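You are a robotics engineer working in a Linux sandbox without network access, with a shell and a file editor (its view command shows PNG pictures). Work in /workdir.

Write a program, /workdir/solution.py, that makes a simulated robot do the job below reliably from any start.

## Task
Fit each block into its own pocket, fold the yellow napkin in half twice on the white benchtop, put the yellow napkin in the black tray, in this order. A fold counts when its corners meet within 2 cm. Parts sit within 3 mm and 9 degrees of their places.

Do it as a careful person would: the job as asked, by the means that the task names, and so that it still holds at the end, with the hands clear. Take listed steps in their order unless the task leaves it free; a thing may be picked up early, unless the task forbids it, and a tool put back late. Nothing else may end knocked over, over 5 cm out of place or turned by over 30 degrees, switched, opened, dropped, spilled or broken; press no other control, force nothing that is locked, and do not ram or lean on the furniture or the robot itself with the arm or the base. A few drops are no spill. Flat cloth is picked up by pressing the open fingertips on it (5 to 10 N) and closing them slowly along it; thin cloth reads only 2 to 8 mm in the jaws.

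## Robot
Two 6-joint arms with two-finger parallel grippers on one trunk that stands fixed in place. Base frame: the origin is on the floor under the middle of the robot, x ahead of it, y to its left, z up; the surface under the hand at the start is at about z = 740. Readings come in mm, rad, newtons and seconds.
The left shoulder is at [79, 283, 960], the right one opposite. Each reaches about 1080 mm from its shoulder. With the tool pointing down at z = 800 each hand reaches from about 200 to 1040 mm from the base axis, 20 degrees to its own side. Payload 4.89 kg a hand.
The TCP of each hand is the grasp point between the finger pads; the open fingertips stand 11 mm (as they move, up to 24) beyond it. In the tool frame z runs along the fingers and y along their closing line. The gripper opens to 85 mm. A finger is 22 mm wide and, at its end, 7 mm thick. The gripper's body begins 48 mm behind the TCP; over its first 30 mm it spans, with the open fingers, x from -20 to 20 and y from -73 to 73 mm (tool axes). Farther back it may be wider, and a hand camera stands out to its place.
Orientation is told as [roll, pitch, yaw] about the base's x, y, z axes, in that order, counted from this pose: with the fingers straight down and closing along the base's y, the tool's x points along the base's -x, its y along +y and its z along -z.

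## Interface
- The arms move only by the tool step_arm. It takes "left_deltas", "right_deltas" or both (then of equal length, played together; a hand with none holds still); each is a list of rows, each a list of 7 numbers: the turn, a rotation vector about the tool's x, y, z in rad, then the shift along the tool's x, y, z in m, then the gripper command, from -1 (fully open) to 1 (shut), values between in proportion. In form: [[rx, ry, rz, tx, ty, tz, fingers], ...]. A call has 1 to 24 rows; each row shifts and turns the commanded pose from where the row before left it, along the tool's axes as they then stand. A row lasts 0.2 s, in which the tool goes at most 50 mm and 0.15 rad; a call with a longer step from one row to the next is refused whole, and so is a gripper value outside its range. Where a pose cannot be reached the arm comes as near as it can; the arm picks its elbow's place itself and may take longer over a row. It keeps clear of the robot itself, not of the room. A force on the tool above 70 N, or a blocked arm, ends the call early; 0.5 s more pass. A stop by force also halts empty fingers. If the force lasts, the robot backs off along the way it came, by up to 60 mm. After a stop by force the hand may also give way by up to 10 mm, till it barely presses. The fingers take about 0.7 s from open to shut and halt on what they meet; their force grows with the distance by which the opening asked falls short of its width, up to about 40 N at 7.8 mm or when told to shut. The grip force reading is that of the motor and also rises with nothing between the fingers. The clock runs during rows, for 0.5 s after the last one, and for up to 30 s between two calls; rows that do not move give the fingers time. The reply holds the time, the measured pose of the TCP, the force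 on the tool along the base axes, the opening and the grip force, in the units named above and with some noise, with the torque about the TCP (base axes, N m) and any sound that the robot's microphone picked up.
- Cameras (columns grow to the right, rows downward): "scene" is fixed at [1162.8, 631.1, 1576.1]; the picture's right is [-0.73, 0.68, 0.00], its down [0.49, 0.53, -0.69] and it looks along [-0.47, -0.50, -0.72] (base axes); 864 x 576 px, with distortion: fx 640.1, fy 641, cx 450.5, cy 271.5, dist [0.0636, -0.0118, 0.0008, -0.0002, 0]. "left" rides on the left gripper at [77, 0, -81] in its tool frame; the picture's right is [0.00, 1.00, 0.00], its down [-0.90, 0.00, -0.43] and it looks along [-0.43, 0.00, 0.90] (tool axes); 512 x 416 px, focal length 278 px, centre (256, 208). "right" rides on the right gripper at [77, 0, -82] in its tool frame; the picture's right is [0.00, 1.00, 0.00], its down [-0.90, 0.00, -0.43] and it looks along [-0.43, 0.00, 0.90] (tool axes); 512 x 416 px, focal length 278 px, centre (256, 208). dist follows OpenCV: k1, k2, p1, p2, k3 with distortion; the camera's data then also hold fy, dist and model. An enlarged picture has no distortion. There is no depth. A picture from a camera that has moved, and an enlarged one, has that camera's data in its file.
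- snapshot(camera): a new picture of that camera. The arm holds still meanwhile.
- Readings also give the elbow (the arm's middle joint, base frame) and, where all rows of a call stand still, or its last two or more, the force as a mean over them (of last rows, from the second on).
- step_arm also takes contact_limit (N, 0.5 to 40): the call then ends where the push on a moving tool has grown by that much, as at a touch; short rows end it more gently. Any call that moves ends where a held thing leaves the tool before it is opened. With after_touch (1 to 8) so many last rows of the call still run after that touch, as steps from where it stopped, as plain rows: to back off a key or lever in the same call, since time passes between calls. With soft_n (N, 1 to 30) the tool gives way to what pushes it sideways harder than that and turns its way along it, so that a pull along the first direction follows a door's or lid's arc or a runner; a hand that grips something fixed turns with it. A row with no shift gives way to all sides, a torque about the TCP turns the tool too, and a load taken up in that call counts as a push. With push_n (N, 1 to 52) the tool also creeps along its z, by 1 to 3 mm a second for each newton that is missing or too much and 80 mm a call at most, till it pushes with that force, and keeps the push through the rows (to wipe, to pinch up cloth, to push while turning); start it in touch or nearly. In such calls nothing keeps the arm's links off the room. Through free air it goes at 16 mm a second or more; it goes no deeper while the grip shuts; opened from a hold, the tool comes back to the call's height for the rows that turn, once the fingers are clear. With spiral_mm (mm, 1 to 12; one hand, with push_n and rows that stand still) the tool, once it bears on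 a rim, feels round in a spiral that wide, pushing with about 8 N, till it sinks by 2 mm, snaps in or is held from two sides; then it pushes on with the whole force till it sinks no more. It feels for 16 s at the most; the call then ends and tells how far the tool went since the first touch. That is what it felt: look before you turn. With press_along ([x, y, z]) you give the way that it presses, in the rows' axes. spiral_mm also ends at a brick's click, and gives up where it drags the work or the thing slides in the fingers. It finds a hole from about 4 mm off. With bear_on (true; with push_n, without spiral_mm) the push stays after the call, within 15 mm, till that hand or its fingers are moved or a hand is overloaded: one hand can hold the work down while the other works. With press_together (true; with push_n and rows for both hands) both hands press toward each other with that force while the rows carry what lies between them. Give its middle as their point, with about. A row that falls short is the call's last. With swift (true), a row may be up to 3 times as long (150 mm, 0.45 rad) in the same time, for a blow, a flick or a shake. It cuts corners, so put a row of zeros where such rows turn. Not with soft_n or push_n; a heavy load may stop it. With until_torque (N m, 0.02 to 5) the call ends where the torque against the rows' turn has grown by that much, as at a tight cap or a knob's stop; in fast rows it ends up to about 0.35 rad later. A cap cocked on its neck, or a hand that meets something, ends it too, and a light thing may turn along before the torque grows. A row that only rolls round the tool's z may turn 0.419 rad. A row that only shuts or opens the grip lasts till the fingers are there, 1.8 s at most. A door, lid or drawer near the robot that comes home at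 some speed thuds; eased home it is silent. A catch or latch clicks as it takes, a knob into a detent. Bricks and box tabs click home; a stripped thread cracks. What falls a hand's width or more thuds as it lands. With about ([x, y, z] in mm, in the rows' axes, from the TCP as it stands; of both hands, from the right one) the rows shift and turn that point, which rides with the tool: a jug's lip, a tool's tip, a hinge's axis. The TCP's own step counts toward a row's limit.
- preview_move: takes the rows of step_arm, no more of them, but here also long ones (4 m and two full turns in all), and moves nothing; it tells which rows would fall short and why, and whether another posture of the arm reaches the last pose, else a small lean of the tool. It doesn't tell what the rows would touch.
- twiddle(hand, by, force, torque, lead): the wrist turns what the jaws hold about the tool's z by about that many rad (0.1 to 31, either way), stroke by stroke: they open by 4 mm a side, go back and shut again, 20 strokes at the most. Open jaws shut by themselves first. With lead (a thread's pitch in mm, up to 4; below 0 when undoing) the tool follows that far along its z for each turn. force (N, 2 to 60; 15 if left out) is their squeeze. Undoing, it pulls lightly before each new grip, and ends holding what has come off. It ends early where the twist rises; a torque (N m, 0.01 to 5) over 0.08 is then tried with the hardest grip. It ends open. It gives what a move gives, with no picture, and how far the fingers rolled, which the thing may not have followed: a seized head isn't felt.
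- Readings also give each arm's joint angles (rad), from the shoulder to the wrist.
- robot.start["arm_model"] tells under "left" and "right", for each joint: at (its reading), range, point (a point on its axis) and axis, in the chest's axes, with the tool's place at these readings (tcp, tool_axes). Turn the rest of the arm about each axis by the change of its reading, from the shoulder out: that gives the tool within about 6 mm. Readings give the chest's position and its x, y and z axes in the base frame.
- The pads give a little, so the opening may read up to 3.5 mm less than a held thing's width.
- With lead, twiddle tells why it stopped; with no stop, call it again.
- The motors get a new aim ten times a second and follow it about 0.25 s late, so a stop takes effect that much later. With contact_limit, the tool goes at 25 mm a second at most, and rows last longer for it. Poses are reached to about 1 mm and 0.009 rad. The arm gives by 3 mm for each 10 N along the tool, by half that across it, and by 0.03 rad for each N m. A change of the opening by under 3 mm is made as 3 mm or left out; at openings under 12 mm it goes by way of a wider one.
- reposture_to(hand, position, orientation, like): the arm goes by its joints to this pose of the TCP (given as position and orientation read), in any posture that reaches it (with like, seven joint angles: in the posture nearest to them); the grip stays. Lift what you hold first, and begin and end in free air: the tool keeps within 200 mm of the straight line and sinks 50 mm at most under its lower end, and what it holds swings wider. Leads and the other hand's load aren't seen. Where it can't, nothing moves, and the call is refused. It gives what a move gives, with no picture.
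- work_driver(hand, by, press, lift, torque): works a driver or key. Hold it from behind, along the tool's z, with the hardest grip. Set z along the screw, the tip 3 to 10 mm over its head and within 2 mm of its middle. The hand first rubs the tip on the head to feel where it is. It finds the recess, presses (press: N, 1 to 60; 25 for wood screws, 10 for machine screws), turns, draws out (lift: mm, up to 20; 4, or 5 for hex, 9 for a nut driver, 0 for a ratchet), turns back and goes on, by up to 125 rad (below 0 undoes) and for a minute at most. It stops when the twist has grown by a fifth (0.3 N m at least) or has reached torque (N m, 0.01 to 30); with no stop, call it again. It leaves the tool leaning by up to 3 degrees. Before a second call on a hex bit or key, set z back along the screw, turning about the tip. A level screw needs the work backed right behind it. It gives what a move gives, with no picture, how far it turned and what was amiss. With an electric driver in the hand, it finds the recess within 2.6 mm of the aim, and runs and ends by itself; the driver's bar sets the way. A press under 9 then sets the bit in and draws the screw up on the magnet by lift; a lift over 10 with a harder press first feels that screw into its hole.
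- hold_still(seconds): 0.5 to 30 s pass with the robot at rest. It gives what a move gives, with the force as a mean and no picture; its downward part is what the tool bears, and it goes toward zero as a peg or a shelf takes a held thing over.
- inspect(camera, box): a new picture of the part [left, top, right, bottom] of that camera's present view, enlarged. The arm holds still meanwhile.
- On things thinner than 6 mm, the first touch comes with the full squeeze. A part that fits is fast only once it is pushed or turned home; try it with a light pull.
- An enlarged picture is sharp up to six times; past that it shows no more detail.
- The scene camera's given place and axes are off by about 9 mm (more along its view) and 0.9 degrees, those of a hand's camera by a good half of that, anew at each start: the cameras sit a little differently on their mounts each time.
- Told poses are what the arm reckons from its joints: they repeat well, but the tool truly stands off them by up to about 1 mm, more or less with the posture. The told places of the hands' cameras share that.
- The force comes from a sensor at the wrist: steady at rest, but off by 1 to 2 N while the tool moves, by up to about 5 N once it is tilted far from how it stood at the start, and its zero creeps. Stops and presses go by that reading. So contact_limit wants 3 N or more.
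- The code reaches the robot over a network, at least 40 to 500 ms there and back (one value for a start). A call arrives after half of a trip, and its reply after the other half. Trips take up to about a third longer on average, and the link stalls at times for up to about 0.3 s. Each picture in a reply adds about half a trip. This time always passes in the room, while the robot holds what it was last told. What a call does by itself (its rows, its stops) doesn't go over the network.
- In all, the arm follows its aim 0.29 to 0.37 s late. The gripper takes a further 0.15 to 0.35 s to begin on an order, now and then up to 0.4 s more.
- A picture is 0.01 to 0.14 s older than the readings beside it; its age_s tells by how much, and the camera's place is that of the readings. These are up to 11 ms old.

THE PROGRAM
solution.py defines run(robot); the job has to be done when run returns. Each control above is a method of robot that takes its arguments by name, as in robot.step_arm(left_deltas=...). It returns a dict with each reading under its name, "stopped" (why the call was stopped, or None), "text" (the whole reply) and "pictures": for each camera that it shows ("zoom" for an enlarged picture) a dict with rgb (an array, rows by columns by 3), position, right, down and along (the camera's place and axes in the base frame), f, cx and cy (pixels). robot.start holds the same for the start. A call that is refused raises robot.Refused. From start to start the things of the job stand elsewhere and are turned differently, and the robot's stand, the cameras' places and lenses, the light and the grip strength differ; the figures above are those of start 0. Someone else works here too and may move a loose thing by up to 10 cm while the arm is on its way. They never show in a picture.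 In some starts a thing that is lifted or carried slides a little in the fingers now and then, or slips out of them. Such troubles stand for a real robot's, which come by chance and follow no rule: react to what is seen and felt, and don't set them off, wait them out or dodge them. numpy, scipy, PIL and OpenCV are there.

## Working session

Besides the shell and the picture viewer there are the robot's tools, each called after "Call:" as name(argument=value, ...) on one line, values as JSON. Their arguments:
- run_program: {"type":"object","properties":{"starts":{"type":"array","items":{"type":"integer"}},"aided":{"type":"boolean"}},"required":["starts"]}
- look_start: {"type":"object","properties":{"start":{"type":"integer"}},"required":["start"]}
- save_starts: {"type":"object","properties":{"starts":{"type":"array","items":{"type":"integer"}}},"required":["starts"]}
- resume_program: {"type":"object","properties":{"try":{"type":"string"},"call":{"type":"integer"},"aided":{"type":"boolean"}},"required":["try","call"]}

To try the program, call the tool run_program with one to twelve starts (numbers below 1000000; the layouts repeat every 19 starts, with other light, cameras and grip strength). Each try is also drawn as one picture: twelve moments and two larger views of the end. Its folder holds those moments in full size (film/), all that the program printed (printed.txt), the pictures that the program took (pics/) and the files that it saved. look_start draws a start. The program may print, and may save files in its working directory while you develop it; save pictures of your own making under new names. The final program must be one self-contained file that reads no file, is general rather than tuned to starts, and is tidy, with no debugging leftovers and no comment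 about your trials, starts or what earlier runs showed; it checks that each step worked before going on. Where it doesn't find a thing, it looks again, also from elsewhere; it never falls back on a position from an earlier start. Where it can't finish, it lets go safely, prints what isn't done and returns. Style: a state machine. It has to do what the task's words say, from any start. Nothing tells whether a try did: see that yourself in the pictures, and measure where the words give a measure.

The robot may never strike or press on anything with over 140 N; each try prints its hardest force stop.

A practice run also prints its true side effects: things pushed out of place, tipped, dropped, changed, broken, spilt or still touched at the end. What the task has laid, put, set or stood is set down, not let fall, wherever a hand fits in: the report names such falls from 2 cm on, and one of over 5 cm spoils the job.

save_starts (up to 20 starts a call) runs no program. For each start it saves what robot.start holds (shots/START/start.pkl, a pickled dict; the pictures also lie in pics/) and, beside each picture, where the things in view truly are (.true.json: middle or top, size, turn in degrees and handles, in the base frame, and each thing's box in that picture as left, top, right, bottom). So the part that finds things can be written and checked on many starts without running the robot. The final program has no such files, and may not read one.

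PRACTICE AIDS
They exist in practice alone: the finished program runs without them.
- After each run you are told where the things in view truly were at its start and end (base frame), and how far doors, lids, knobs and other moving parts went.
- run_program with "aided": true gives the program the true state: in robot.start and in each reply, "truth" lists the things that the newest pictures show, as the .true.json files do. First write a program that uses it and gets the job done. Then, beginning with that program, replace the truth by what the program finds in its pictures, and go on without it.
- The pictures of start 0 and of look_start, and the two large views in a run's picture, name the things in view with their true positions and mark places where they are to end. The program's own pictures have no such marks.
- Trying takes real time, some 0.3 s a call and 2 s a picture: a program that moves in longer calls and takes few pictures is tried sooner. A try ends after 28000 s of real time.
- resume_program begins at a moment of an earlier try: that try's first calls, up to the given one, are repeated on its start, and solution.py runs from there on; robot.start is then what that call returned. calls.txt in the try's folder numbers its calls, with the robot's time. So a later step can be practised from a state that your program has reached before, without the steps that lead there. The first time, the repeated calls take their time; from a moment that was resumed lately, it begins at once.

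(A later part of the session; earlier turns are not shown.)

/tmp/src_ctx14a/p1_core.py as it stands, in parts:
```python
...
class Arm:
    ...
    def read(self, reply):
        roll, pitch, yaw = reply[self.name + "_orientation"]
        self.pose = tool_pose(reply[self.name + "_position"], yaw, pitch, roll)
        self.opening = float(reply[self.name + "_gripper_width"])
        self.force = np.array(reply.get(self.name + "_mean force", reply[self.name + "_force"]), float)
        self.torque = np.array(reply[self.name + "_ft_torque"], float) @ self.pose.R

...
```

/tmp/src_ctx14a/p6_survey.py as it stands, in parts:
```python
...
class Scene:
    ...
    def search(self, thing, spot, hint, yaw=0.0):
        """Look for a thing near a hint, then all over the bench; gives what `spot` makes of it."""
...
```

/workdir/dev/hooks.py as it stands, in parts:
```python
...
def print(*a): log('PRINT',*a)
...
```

View /workdir/v/a.png

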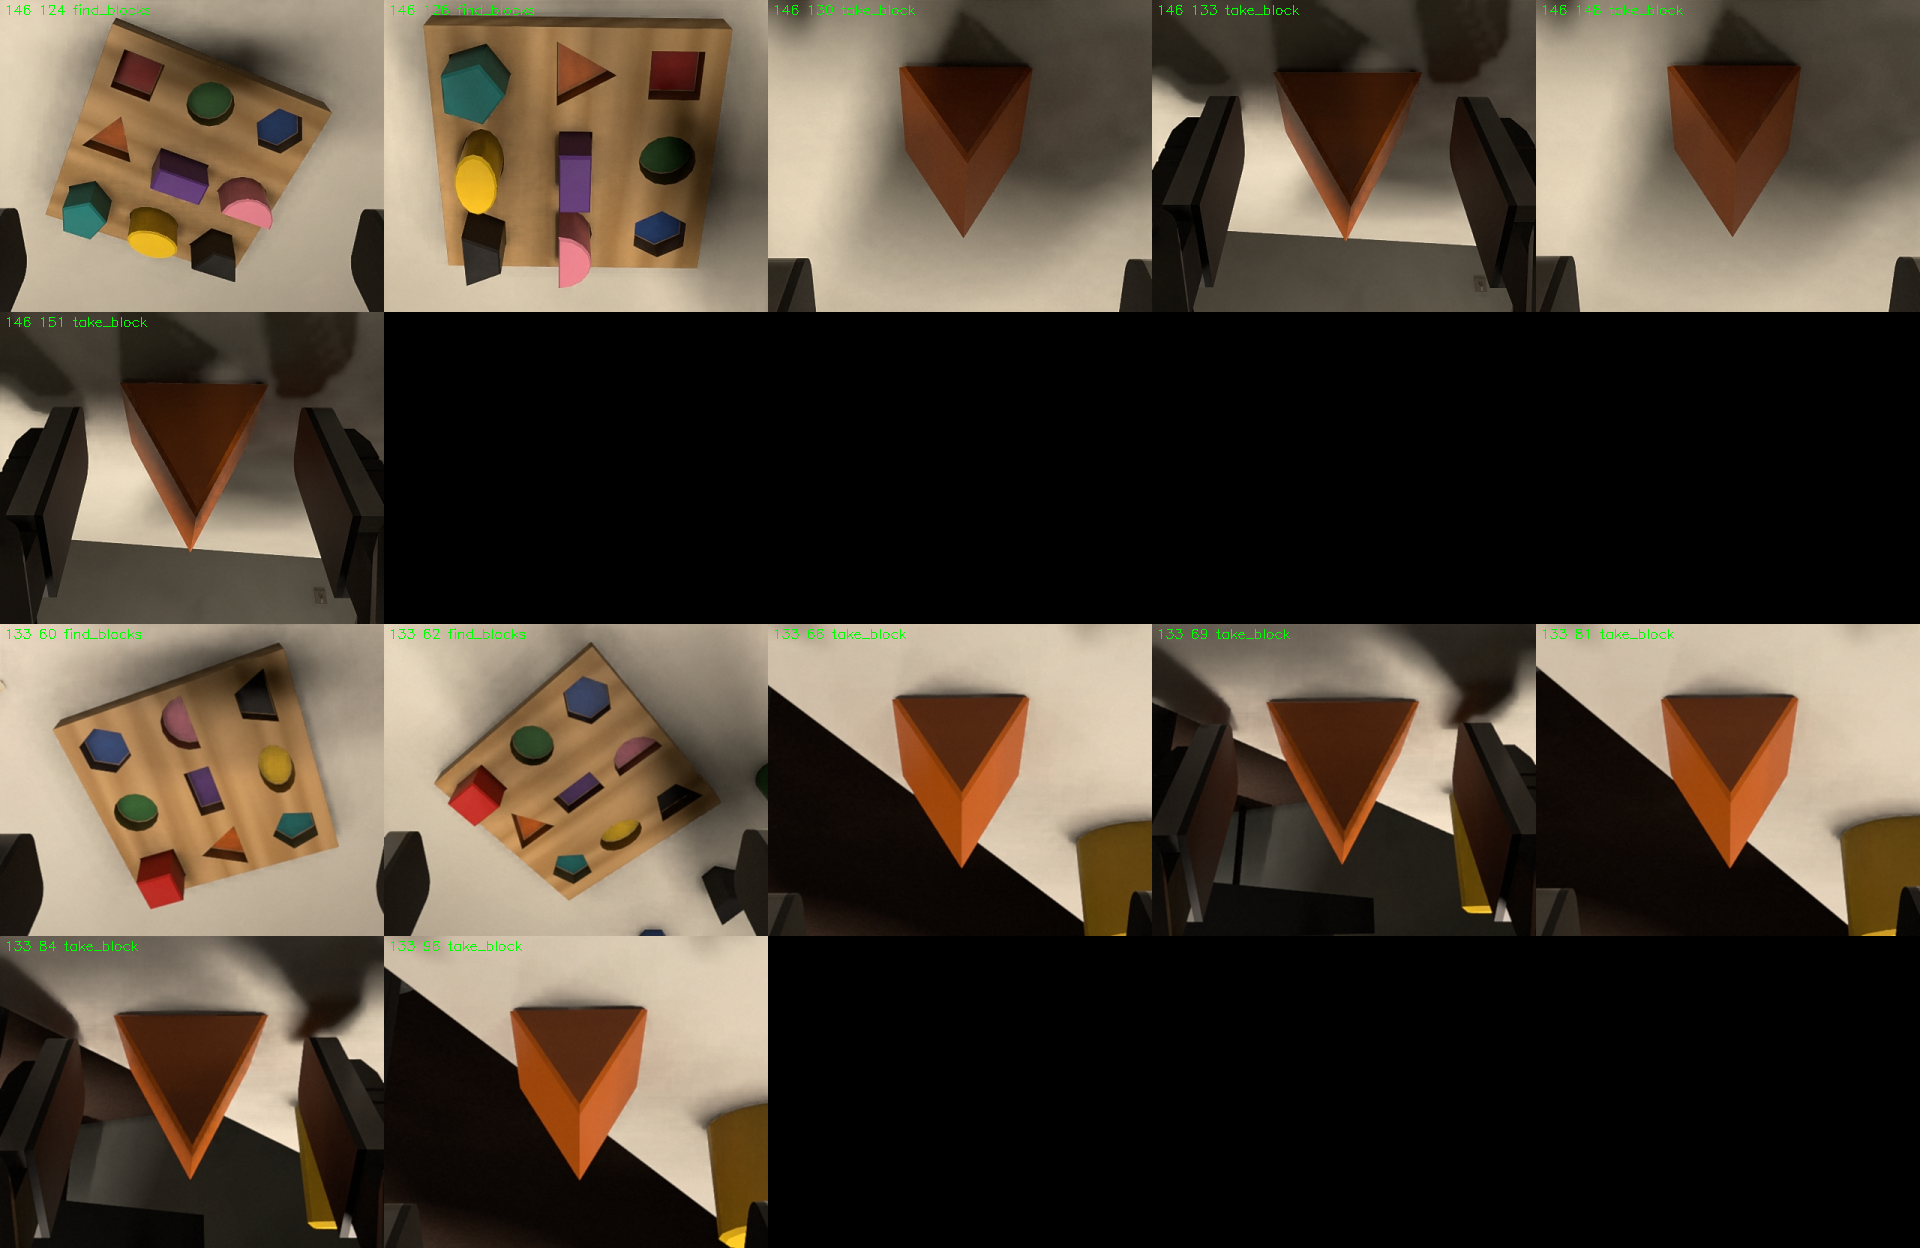

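```bash
cd /workdir && for f in runs/*/log.txt; do python3 - "$f" <<'EOF'
import sys,re
L=open(sys.argv[1]).read().split('\n'); sh=''; out=[]
if not any('STATE fit_block' in l for l in L): sys.exit()
for i,l in enumerate(L):
    m=re.search(r'GRIP (\S+) (\S+) w (\S+) cost \S+ (.*)',l)
    if m:
        sh=m.group(1)
        if m.group(2)=='STAGE' and len(out)<5: out.append('stage:%s%s w%s'%(sh[:5],m.group(4),m.group(3)))
    m=re.search(r'PRINT (TAKE|FIT|STAGE)_BLOCK: (.*)',l)
    if m and len(out)<5: out.append('%s %s %s'%(m.group(1),sh[:5],'LEFT' if 'left the tool' in l else m.group(2)[:22]))
print(sys.argv[1][5:-8],'|'.join(out)) if out else print('.',end='')
EOF
done; grep -n "GRIP\|HOLD\|left the tool" runs/091_start135/log.txt | sed -n 14,24p | cut -c1-170
```

```text
...037_start10 FIT half- the half-round block w|stage:trape[-156.0, 65.0, 0.0] w31.61|stage:trape[-156.0, 55.0, 0.0] w31.61
037_start11 stage:half-[180.0, -0.0, 0.0] w20.0
.037_start3 stage:trian[-30.0, 65.0, 0.0] w36.37
...037_start8 stage:oval[-97.0, 60.0, 0.0] w39.72|FIT oval the oval block will no|stage:oval[-97.0, 65.0, 0.0] w39.72|FIT trape the trapezoid block wi|stage:trape[-156.0, 60.0, 0.0] w31.61
...075_start59 FIT round LEFT|FIT hexag the hexagonal block wi
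075_start61 TAKE trape LEFT
075_start62 stage:squar[180.0, 55.0, 0.0] w28.0|FIT squar the square block will |stage:squar[180.0, 55.0, 0.0] w28.0
...075_start69 FIT half- LEFT
...081_start76 FIT round LEFT
081_start77 FIT penta LEFT|FIT round LEFT
......081_start87 stage:half-[180.0, -0.0, 0.0] w20.0
......086_start106 stage:half-[180.0, -0.0, 0.0] w20.0
........091_start133 FIT trian LEFT|stage:trian[-30.0, 55.0, 0.0] w36.37|TAKE trian LEFT|stage:trian[-30.0, 55.0, 0.0] w36.37|TAKE trian LEFT
.091_start135 FIT oblon LEFT
091_start136 stage:trian[-30.0, 65.0, 0.0] w36.37
....091_start143 TAKE squar LEFT
.091_start146 FIT trian LEFT|stage:trian[-30.0, 60.0, 0.0] w36.37|TAKE trian the jaws read 30 mm on|stage:trian[-30.0, 60.0, 0.0] w36.37|TAKE trian the jaws read 30 mm on
.144:[101 151s/156] GRIP oblong pocket w 38.0 cost 3.19 [-90.0, -0.0, 0.0]
156:[109 161s/165] HOLD oblong kept now-exp [0.0, 0.0, 0.0] [0.0, 0.0, 0.0] true-exp [-0.5, 0.02, -0.39] 0
158:[110 164s/167]   step_arm 13  l p[742.4, 353.8, 845.4] a[-0.979, 0.002, 0.004] f[-0.2, 0.1, -0.5] t-0.02 w0.0 stopped in row 7 (left hand): the held thing left the to
159:[110 164s/167] PRINT FIT_BLOCK: the left hand ended 178 mm short (stopped in row 7 (left hand): the held thing left the tool; the commanded pose is now the measured o
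173:[120 180s/182] GRIP oblong pocket w 18.0 cost 3.49 [0.0, -0.0, 0.0]
185:[128 192s/194] HOLD oblong kept now-exp [0.0, 0.0, 0.0] [0.0, 0.0, 0.0] true-exp [-0.42, -0.02, 0.3] 0
189:[130 195s/199] HOLD oblong CHANGED now-exp [-0.04, 0.29, -2.18] [1.0, -2.0, -0.0] true-exp [-0.3, 0.33, -2.3] 1
196:[135 203s/211] GRIP hexagonal pocket w 31.18 cost 1.52 [0.0, -0.0, 0.0]
208:[143 213s/222] HOLD hexagonal kept now-exp [0.0, 0.0, 0.0] [0.0, 0.0, 0.0] true-exp [0.6, -0.13, -0.3] 0
212:[145 216s/226] HOLD hexagonal kept now-exp [0.0, 0.0, 0.0] [0.0, 0.0, 0.0] true-exp [0.34, 0.49, 0.5] 1
219:[150 224s/237] GRIP oval pocket w 24.0 cost 6.47 [0.0, -0.0, 0.0]
```

```bash
cd /workdir && sed -n 1,346p src/p3_sight.py | sed -n '150,346p'; sed -n '/^\[30[0-9] /,/^\[331 /p' runs/091_start133/log.txt | cut -c1-180 | grep -v " pic " | tail -22; grep -n "FOUND\|GRIP tri" runs/091_start133/log.txt | cut -c1-120 | tail -14
```

```text
def nudged(frame, change):
    return Frame(frame.p + change[:3], spin(change[3:]) @ frame.R)


def edge_gaps(picture, frame, matches, camera=None):
    """How far, in mm, the matched edges lie from the model's."""
    gaps = ((picture.pixels(frame.carry(matches.points), camera) - matches.targets) * matches.normals).sum(1)
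    return gaps / picture.scale_at(frame.p)


def fit_edges(picture, frame, edges_at, doubt, reaches, hidden=None):
    """Move a model till its edges lie on the picture's. Each row of `doubt` is a way in which its frame
    may be off, by the amount expected. Gives the frame, the share of edges found and the error left."""
    image = cv2.GaussianBlur(np.float32(picture.rgb), (0, 0), 0.8)
    hidden = np.float32(picture.hand if hidden is None else picture.hand | hidden)
    basis = doubt[length(doubt) > 0]
    change = np.zeros(len(basis))
    floor = max(0.25, 0.45 / picture.scale_at(frame.p))
    for reach in reaches:
        now = nudged(frame, change @ basis)
        matches = match_edges(picture, image, now, edges_at(now), reach, hidden)
        if len(matches.points) < 12:
            return Fit(frame, 0.0, np.inf, matches)
        for tolerance in np.maximum(floor, reach * np.array([0.6, 0.35, 0.2, 0.2])):
            gaps, *others = (edge_gaps(picture, nudged(frame, (change + d) @ basis), matches)
                             for d in [0, *np.eye(len(basis)) * 0.01])
            slopes = (np.array(others) - gaps) / 0.01
            weighted = slopes / (1 + (gaps / tolerance) ** 2) ** 2
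            information = weighted @ slopes.T + np.eye(len(basis))
            change -= np.linalg.solve(information, weighted @ gaps + change)
    frame = nudged(frame, change @ basis)
    support = (np.abs(edge_gaps(picture, frame, matches)) < 2 * floor).sum() / matches.seen
    spread = basis.T @ np.linalg.inv(information) @ basis
    return Fit(frame, float(support), float(np.sqrt(np.trace(spread[:2, :2]))), matches)


def fit_block(picture, shape, frame, doubt, reaches=(3, 1.5, 0.8), hidden=None, inner=False):
    return fit_edges(picture, frame, lambda now: block_edges(picture, shape, now, inner), doubt, reaches, hidden)


def blocks_mask(picture, blocks):
    """Where blocks, given as {shape: frame}, show in a picture."""
    mask = np.zeros(picture.rgb.shape[:2], bool)
    for shape, frame in blocks.items():
        if picture.camera.local(frame.p)[2] > 40:
            mask |= picture.outline_mask(frame.carry(shape.corners * 1.06))
    return mask


def fit_board(picture, board, blocks, doubt=on_level(4, 0.05), reaches=(4, 2.5, 1.5, 1)):
    return fit_edges(picture, board, lambda now: BOARD_EDGES, doubt, reaches, blocks_mask(picture, blocks))


def camera_fix(sightings, board):
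    """The correction of a hand camera's told place that makes several views of the board agree."""
    def frames(x):
        return nudged(Frame([0, 0, 0]), x[:6]), nudged(board, np.array([x[6], x[7], 0, 0, 0, x[8]]))

    def gaps(x):
        fix, moved = frames(x)
        each = [edge_gaps(picture, moved, matches, picture.told @ fix) for picture, matches in sightings]
        return np.concatenate([*each, x[:3] / 8, x[3:6] / 0.015])

    result = least_squares(gaps, np.zeros(9), loss="soft_l1", f_scale=0.4, x_scale=[1, 1, 1, *[0.004] * 3, 1, 1, 0.01])
    return (*frames(result.x), float(np.median(np.abs(result.fun))))


# ---------------------------------------------------------------- finding the board and the blocks

class Plan:
    """A grid on the bench, seen from above: rows run along x and columns along y."""

    def __init__(self, low, high, cell):
        self.low, self.cell = np.array(low, float), cell
        self.places = np.stack(np.meshgrid(*(np.arange(a, b, cell) for a, b in zip(low, high)), indexing="ij"), -1)

    def draw(self, picture, image, z=BENCH_Z):
        pixels = picture.pixels(at_height(self.places, z))
        values = cv2.remap(np.float32(image), np.float32(pixels), None, cv2.INTER_LINEAR)
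        return values * picture.shows(pixels, 0).reshape(values.shape[:2] + (1,) * (values.ndim - 2))

    def index(self, places):
        """(column, row) of places."""
        return ((np.asarray(places, float)[..., :2] - self.low) / self.cell)[..., ::-1]

    def place(self, indices):
        return self.low + self.cell * np.asarray(indices, float)[..., ::-1]

    def read(self, values, places):
        return sample(np.float32(values), self.index(places))

    def room(self, free):
        """Each cell's distance from the nearest one that is not free."""
        return cv2.distanceTransform(np.pad(np.uint8(free), 1), cv2.DIST_L2, 5)[1:-1, 1:-1] * self.cell


WORKSPACE = Plan((150, -902), (1200, 750), 4.0)


def spot_board(picture, colours):
    """The board's rough frame, from the grid of its nine colours in wood; None if it isn't in view."""
    top = BENCH_Z + BOARD_HEIGHT

    def layer(mask, blur):
        return np.pad(cv2.GaussianBlur(WORKSPACE.draw(picture, mask, top), (0, 0), blur), 32)

    wood = layer(colours.wood(), 1.0)
    radius = 30 * picture.scale_at(picture.on_level(picture.size / 2, top))
    marks = [(layer(colours.of_block(s, radius), 1.5), s.cell, 1.0) for s in SHAPES]
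    marks += [(wood, (x, y), 0.3) for x in (-77, -28, 28, 77) for y in (-77, -28, 28, 77)]
    marks += [(wood, p, -0.2) for a in (-60, 0, 60) for b in (-93, 93) for p in ((a, b), (b, a))]
    rows, columns = WORKSPACE.places.shape[:2]
    best = (5.0, None)
    for yaw in np.radians(np.arange(0, 360, 4)):
        score = np.zeros((rows, columns), np.float32)
        for values, place, weight in marks:
            i, j = np.round(turn(yaw)[:2, :2] @ place / WORKSPACE.cell).astype(int) + 32
            score += weight * values[i:i + rows, j:j + columns]
        if score.max() > best[0]:
            place = WORKSPACE.places.reshape(-1, 2)[score.argmax()]
            best = (score.max(), Frame(at_height(place, top), turn(yaw)))
    return best[1]


def block_blobs(picture, colours, shape, board):
    """Patches of a block's colour and about its size, other than its empty pocket."""
    scale = picture.scale_at(picture.on_level(picture.size * (0.5, 0.35), BENCH_Z + 30))
    pocket = picture.outline_mask(board.carry(at_height(grown(shape.rim, 1.5), 0)))
    found = []
    for leniency in (1, 0, 2):
        mask = morph(colours.of_block(shape, 36 * scale, leniency), cv2.MORPH_OPEN, 1.5 * scale)
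        for blob in blobs(mask, 120 * scale ** 2)[:30]:
            middle = picture.on_level(np.argwhere(blob).mean(0)[::-1], BENCH_Z + 25)
            area = blob.sum() / picture.scale_at(middle) ** 2
            fresh = all((blob & other).sum() < 0.85 * (blob | other).sum() for other, _ in found)
            if fresh and 200 < area < 4500 and (blob & pocket).sum() < 0.8 * blob.sum() and length(middle[:2]) < 1300:
                found.append((blob, middle))
    return found


def rests_like(picture, shape, blob, level, rests):
    """Resting frames whose outline covers a patch, with their overlaps, the best first."""
    cells = np.argwhere(blob)[:, ::-1]
    shrink = min(1.0, 40 / np.sqrt(len(cells)))
    middle = cells.mean(0)
    patch = cv2.warpAffine(np.float32(blob), np.c_[np.eye(2) * shrink, 60 - middle * shrink], (120, 120))
    scored = []
    for rest in rests:
        period = 360 / shape.ways if rest.lean < 0.1 else 360
        place = at_height(picture.on_level(middle, level + rest.p[2]), level)
        for yaw in np.radians(np.arange(0, period, 8 if rest.lean < 0.1 else 12)):
            frame = Frame(place, turn(yaw)) @ rest
            moments = cv2.moments(np.float32(hull_of(picture.pixels(frame.carry(shape.corners)))))
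            centroid = np.array([moments["m10"], moments["m01"]]) / moments["m00"]
            frame = frame.shifted(picture.on_level(middle, frame.p[2]) - picture.on_level(centroid, frame.p[2]))
            outline = (hull_of(picture.pixels(frame.carry(shape.corners))) - middle) * shrink + 60
            drawn = cv2.fillConvexPoly(np.zeros((120, 120), np.uint8), np.int32(outline * 8), 1, shift=3)
            both = float((patch * drawn).sum())
            scored.append((both / (patch.sum() + drawn.sum() - both), frame))
    return sorted(scored, key=lambda entry: -entry[0])


def colour_share(picture, colours, shape, frame, hidden):
    """How fully a block's colour fills its outline, from 0 to 1."""
    inside = picture.outline_mask(frame.carry(shape.corners)) & ~hidden & ~picture.hand
    own = colours.of_block(shape, 36 * picture.scale_at(frame.p))
    return min(1.0, own[inside].mean() / 0.5) if inside.any() else 0.0


def find_block(picture, colours, shape, board, near, within, others):
    """The best fit of a block within some distance of a place, or None. It may stand or lie, on the
    bench or on the board."""
    hidden = blocks_mask(picture, {s: f for s, f in others.items()
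                                   if length(f.p - picture.camera.p) < length(near - picture.camera.p)})
    patches = [(b, m) for b, m in block_blobs(picture, colours, shape, board) if length((m - near)[:2]) < within]
    best = (0.45, None)
    for rests in (shape.rests()[:1], shape.rests()[1:]):
        for blob, middle in patches[:8]:
            on_board = np.abs(board.local(middle)[:2]).max() < BOARD_HALF
            guesses = rests_like(picture, shape, blob, BENCH_Z + BOARD_HEIGHT * on_board, rests)
            tried = []
            for overlap, frame in guesses:
                if overlap < max(0.4, guesses[0][0] - 0.1) or len(tried) == 4:
                    break
                if all(length(rotvec_of(frame.R @ other.R.T)) > 0.3 for other in tried):
                    tried.append(frame)
                    fit = fit_block(picture, shape, frame, on_level(4, 0.3), (5, 3, 1.5, 0.8), hidden)
                    merit = fit.support * colour_share(picture, colours, shape, fit.frame, hidden)
                    if merit > best[0] and fit.error < 1.0:
                        best = (merit, fit._replace(support=merit))
        if best[0] > 0.8:
            break
    return best[1]


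[315 612s/633] STATE choose_block oval
[315 612s/661] GRIP trapezoid pocket w 22.0 cost 0.83 [180.0, -0.0, 0.0]
[315 612s/661] STATE take_block trapezoid
[316 641s/677]   step_arm 6  l p[799.4, 361.4, 865.6] a[0.368, -0.002, 0.0] f[0.4, 0.4, 0.6] t-0.07 w39.6
[317 641s/678] TRACK trapezoid 0.55 ok true-last [-1.17, -0.34, 0.0] true-seen [-1.11, -0.1, 0.0]
[318 643s/679]   step_arm 2  l p[799.1, 360.5, 817.3] a[0.412, 0.002, 0.002] f[0.7, 0.2, 0.9] t-0.02 w39.6
[319 646s/680]   step_arm 7 {'contact_limit': 5} l p[798.4, 361.2, 784.8] a[0.412, 0.002, 0.002] f[0.8, 0.5, 0.7] t0.02 w39.6
[320 646s/681] TRACK trapezoid 0.3 ok true-last [-1.11, -0.1, 0.0] true-seen [-1.88, -0.16, 0.0]
[321 648s/683]   step_arm 2  l p[798.3, 361.1, 784.9] a[0.42, 0.002, 0.002] f[0.7, 0.4, 0.8] t-0.04 w22.1
[322 650s/685]   step_arm 5  l p[798.7, 361.4, 847.1] a[0.42, 0.002, 0.002] f[0.6, 0.4, -0.2] t0.02 w22.1
[323 650s/686] HOLD trapezoid kept now-exp [0.0, 0.0, 0.0] [0.0, 0.0, 0.0] true-exp [-1.32, -0.73, -0.2] 0
[323 650s/686] STATE fit_block trapezoid
[324 653s/691]   step_arm 6  l p[803.1, 250.5, 847.3] a[0.218, -0.002, -0.005] f[0.7, 0.1, 0.3] t0.06 w22.1
[325 653s/692] HOLD trapezoid kept now-exp [0.0, 0.0, 0.0] [0.0, 0.0, 0.0] true-exp [-0.9, 0.45, 0.6] 0
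[326 656s/694]   step_arm 3  l p[803.8, 251.2, 814.8] a[0.218, -0.002, -0.005] f[0.6, 0.1, 0.6] t-0.02 w22.1
[327 659s/698]   step_arm 12 {'contact_limit': 4} l p[804.0, 251.1, 791.8] a[0.218, 0.003, 0.002] f[0.6, 0.2, 1.7] t0.00 w22.1 stopped in row 12 (left hand): the force on the tool 
[328 660s/699]   step_arm 2  l p[804.0, 251.1, 791.8] a[0.227, 0.003, 0.002] f[0.4, 0.4, 1.0] t0.03 w29.2
[329 663s/701]   step_arm 6  l p[803.9, 251.3, 856.5] a[0.227, 0.003, 0.002] f[0.5, 0.4, 0.1] t0.03 w28.8
[330 663s/701] STATE choose_block trapezoid
[330 663s/726] PRINT CHOOSE_BLOCK: no block can be gripped
[330 663s/726] STATE find_blocks trapezoid
[331 690s/740]   step_arm 10  l p[831.3, 211.3, 1138.0] a[-0.003, -0.101, -0.005] f[-0.0, -0.0, 0.8] t-0.02 w85.1
347:[245 477s/476] GRIP triangular pocket w 31.5 cost 13.58 [-60.0, -0.0, 0.0]
389:[283 545s/541] FOUND 4 {'oval': 1.3, 'half': 1.1, 'hexa': 1.6, 'trap': 1.2, 'tria': 1258.7}
494:[360 741s/785] FOUND 7 {'half': 1.4, 'tria': 1225.7}
537:[391 802s/843] FOUND 8 {'tria': 1236.9}
539:[391 802s/844] GRIP triangular STAGE w 36.37 cost 29.09 [-30.0, 60.0, 0.0]
581:[429 874s/898] FOUND 8 {'tria': 1190.7}
583:[429 874s/899] GRIP triangular STAGE w 36.37 cost 22.29 [-30.0, 55.0, 0.0]
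607:[449 914s/932] FOUND 8 {'tria': 1319.9}
609:[449 914s/932] GRIP triangular pocket w 31.5 cost 0.78 [-60.0, -0.0, 0.0]
633:[469 949s/967] FOUND 8 {'tria': 1329.1}
653:[485 980s/992] FOUND 8 {'tria': 1325.5}
655:[485 980s/992] GRIP triangular pocket w 31.5 cost 6.66 [-60.0, -0.0, 0.0]
663:[489 987s/999] GRIP triangular pocket w 31.5 cost 53.28 [-60.0, -26.0, 0.0]
671:[493 994s/1005] GRIP triangular pocket w 31.5 cost 19.05 [-120.0, -0.0, 0.0]
```

```bash
cd /workdir && grep -n "GRIP triangular STAGE" -B8 -A26 runs/091_start136/log.txt | grep -v " pic " | cut -c1-170 | head -40; echo; sed -n '/^\[24[3-9] /,/^\[256 /p' runs/091_start133/log.txt | grep -v " pic " | cut -c1-170 | head -24; grep -n "GRIP trapezoid STAGE" -A16 runs/037_start10/log.txt | grep -v " pic " | cut -c1-150 | head -16
```

```text
59-[47 84s/84] HOLD square kept now-exp [0.0, 0.0, 0.0] [0.0, 0.0, 0.0] true-exp [0.01, -0.53, 0.3] 0
60-[48 86s/86]   step_arm 3  l p[779.6, 99.6, 814.6] a[-0.087, 0.003, -0.002] f[-0.7, 0.7, -0.3] t0.10 w28.2
61-[49 90s/89]   step_arm 12 {'contact_limit': 4} l p[779.7, 99.6, 791.3] a[-0.078, 0.003, -0.002] f[-0.3, -0.3, 0.9] t-0.04 w28.2 stopped in row 12 (left hand): the forc
62-[50 91s/91]   step_arm 2  l p[779.7, 99.6, 791.4] a[-0.078, 0.003, -0.002] f[-0.4, 0.1, 0.3] t0.00 w34.9
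63-[51 94s/92]   step_arm 6  l p[779.4, 99.6, 856.1] a[-0.078, 0.003, -0.002] f[0.1, -0.2, -1.1] t-0.01 w34.9
65-[52 94s/93] STATE choose_block square
66:[52 94s/93] GRIP triangular STAGE w 36.37 cost 48.32 [-30.0, 65.0, 0.0]
67-[52 94s/93] STATE take_block triangular
68-[53 99s/96]   step_arm 20  l p[728.4, -23.1, 838.1] a[2.192, -0.438, -0.003] f[-0.7, 0.8, 0.1] t-0.01 w54.7
70-[54 99s/98] TRACK triangular 0.55 LOST true-last [-6.15, 8.21, 10.5] true-seen 
71-[55 105s/101]   step_arm 19  l p[674.0, 11.4, 950.4] a[0.002, -0.002, 0.002] f[-0.3, -0.4, -0.1] t-0.12 w54.7
73-[56 105s/102] STATE choose_block triangular
74-[56 105s/102] GRIP triangular pocket w 31.5 cost 3.4 [-120.0, -0.0, 0.0]
75-[56 105s/102] STATE take_block triangular
76-[57 108s/104]   step_arm 7  l p[699.3, 26.0, 863.4] a[-0.457, 0.003, 0.0] f[-0.1, 0.4, -0.2] t0.05 w49.9
78-[58 108s/104] TRACK triangular 0.55 ok true-last [-0.14, -0.72, 0.0] true-seen [-0.37, -0.68, 0.0]
79-[59 110s/105]   step_arm 2  l p[699.9, 25.1, 816.4] a[-0.458, -0.003, -0.005] f[-0.4, -0.2, 0.2] t-0.03 w49.9
80-[60 112s/107]   step_arm 7 {'contact_limit': 5} l p[699.8, 25.9, 784.5] a[-0.458, 0.004, 0.0] f[-0.5, -0.4, 0.5] t-0.07 w49.9
82-[61 112s/108] TRACK triangular 0.3 ok true-last [-0.37, -0.68, 0.0] true-seen [-0.51, -0.22, 0.0]
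83-[62 115s/110]   step_arm 2  l p[699.8, 26.0, 784.7] a[-0.458, 0.004, 0.0] f[-0.8, -0.6, 0.6] t-0.12 w31.7
84-[63 117s/112]   step_arm 5  l p[699.4, 26.0, 845.9] a[-0.458, 0.004, 0.0] f[0.0, 0.5, -0.2] t0.07 w31.7
86-[64 117s/113] HOLD triangular kept now-exp [0.0, 0.0, 0.0] [0.0, 0.0, 0.0] true-exp [0.07, -0.97, 0.8] 0
87-[64 117s/113] STATE fit_block triangular
88-[65 120s/116]   step_arm 8  l p[788.3, 158.4, 847.3] a[-1.124, -0.0, 0.004] f[0.1, 0.3, -0.4] t-0.08 w31.7
90-[66 120s/117] HOLD triangular kept now-exp [0.0, 0.0, 0.0] [0.0, 0.0, 0.0] true-exp [-0.44, -1.0, 0.42] 0
91-[67 122s/119]   step_arm 3  l p[788.5, 157.6, 815.0] a[-1.133, -0.001, 0.003] f[-0.2, -0.3, 0.8] t-0.06 w31.7
92-[68 125s/123]   step_arm 12 {'contact_limit': 4} l p[788.7, 157.6, 791.6] a[-1.133, -0.001, 0.003] f[0.3, -0.3, 1.0] t-0.04 w31.7 stopped in row 12 (left hand): the fo

[244 477s/475]   step_arm 5  l p[800.9, 207.4, 1010.7] a[0.002, -0.0, 0.002] f[0.1, 0.4, 0.4] t-0.01 w85.1
[245 477s/476] FOUND 4 {'oval': 1.3, 'half': 1.2, 'hexa': 1.7, 'trap': 1.3, 'tria': 1344.8}
[245 477s/476] STATE choose_block triangular
[245 477s/476] GRIP triangular pocket w 31.5 cost 13.58 [-60.0, -0.0, 0.0]
[245 477s/476] STATE take_block triangular
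[246 481s/478]   step_arm 7  l p[907.7, 169.0, 884.2] a[0.213, 0.002, -0.002] f[0.6, 0.0, 0.7] t0.02 w49.2
[247 481s/479] TRACK triangular 0.55 LOST true-last [-943.11, 577.67, -765.0] true-seen 
[248 484s/480]   step_arm 5  l p[878.4, 174.5, 949.6] a[0.002, -0.0, -0.003] f[-0.2, 0.4, 0.2] t-0.00 w49.2
[249 484s/482] STATE find_blocks triangular
[250 487s/484]   step_arm 8  l p[830.7, 209.9, 1138.0] a[-0.004, -0.098, -0.007] f[-0.3, 0.0, 0.3] t-0.04 w85.1
[252 491s/488]   step_arm 7  l p[770.7, 217.0, 970.7] a[-0.095, -0.003, -0.002] f[0.7, 0.2, 0.0] t0.01 w85.1
[254 495s/491]   step_arm 12  l p[826.0, 117.2, 969.2] a[1.105, -0.002, 0.007] f[0.2, 0.4, 0.4] t-0.03 w85.1
[256 499s/494]   step_arm 11  l p[637.9, 390.2, 1008.9] a[0.002, -0.0, -0.002] f[0.4, 0.7, 0.4] t-0.01 w85.1
316:[220 356s/392] GRIP trapezoid STAGE w 31.61 cost 44.09 [-156.0, 65.0, 0.0]
317-[220 356s/392] STATE take_block trapezoid
318-[221 361s/395]   step_arm 17  l p[790.1, 228.6, 858.4] a[-1.875, -0.442, -0.002] f[0.9, 1.2, -0.1] t0.06 w49.1
320-[222 361s/396] TRACK trapezoid 0.55 LOST true-last [-4.53, 2.19, -4.75] true-seen 
321-[223 366s/399]   step_arm 17  l p[743.3, 182.9, 950.6] a[0.002, -0.0, 0.003] f[0.1, 0.0, -0.1] t0.01 w49.1
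323-[224 366s/400] STATE find_blocks trapezoid
324-[225 369s/402]   step_arm 8  l p[825.0, 240.7, 1139.5] a[0.002, -0.0, 0.003] f[-0.3, 0.0, 0.6] t-0.02 w85.1
326-[227 371s/405]   step_arm 7  l p[824.8, 240.9, 970.4] a[-0.058, -0.002, -0.001] f[0.6, 0.2, -0.6] t0.08 w85.1
328-[229 375s/408]   step_arm 12  l p[824.9, 240.8, 970.6] a[1.134, -0.002, 0.0] f[0.4, 0.1, 0.1] t0.05 w85.1
330-[231 378s/411]   step_arm 12  l p[489.1, 388.5, 1010.4] a[0.005, 0.002, -0.003] f[-0.5, 0.8, -0.7] t-0.03 w85.1
332-[233 382s/415]   step_arm 9  l p[489.5, 129.9, 1009.7] a[-0.001, 0.004, -0.002] f[0.2, -0.4, -0.2] t0.08 w85.1
--
576:[420 702s/727] GRIP trapezoid STAGE w 31.61 cost 24.08 [-156.0, 55.0, 0.0]
577-[420 702s/727] STATE take_block trapezoid
578-[421 708s/733]   step_arm 15  l p[697.3, 200.0, 832.3] a[-1.559, -0.611, 0.004] f[1.3, 1.8, 0.0] t0.18 w49.1
580-[422 708s/734] TRACK trapezoid 0.55 LOST true-last [72.44, 47.73, 15.25] true-seen 
```

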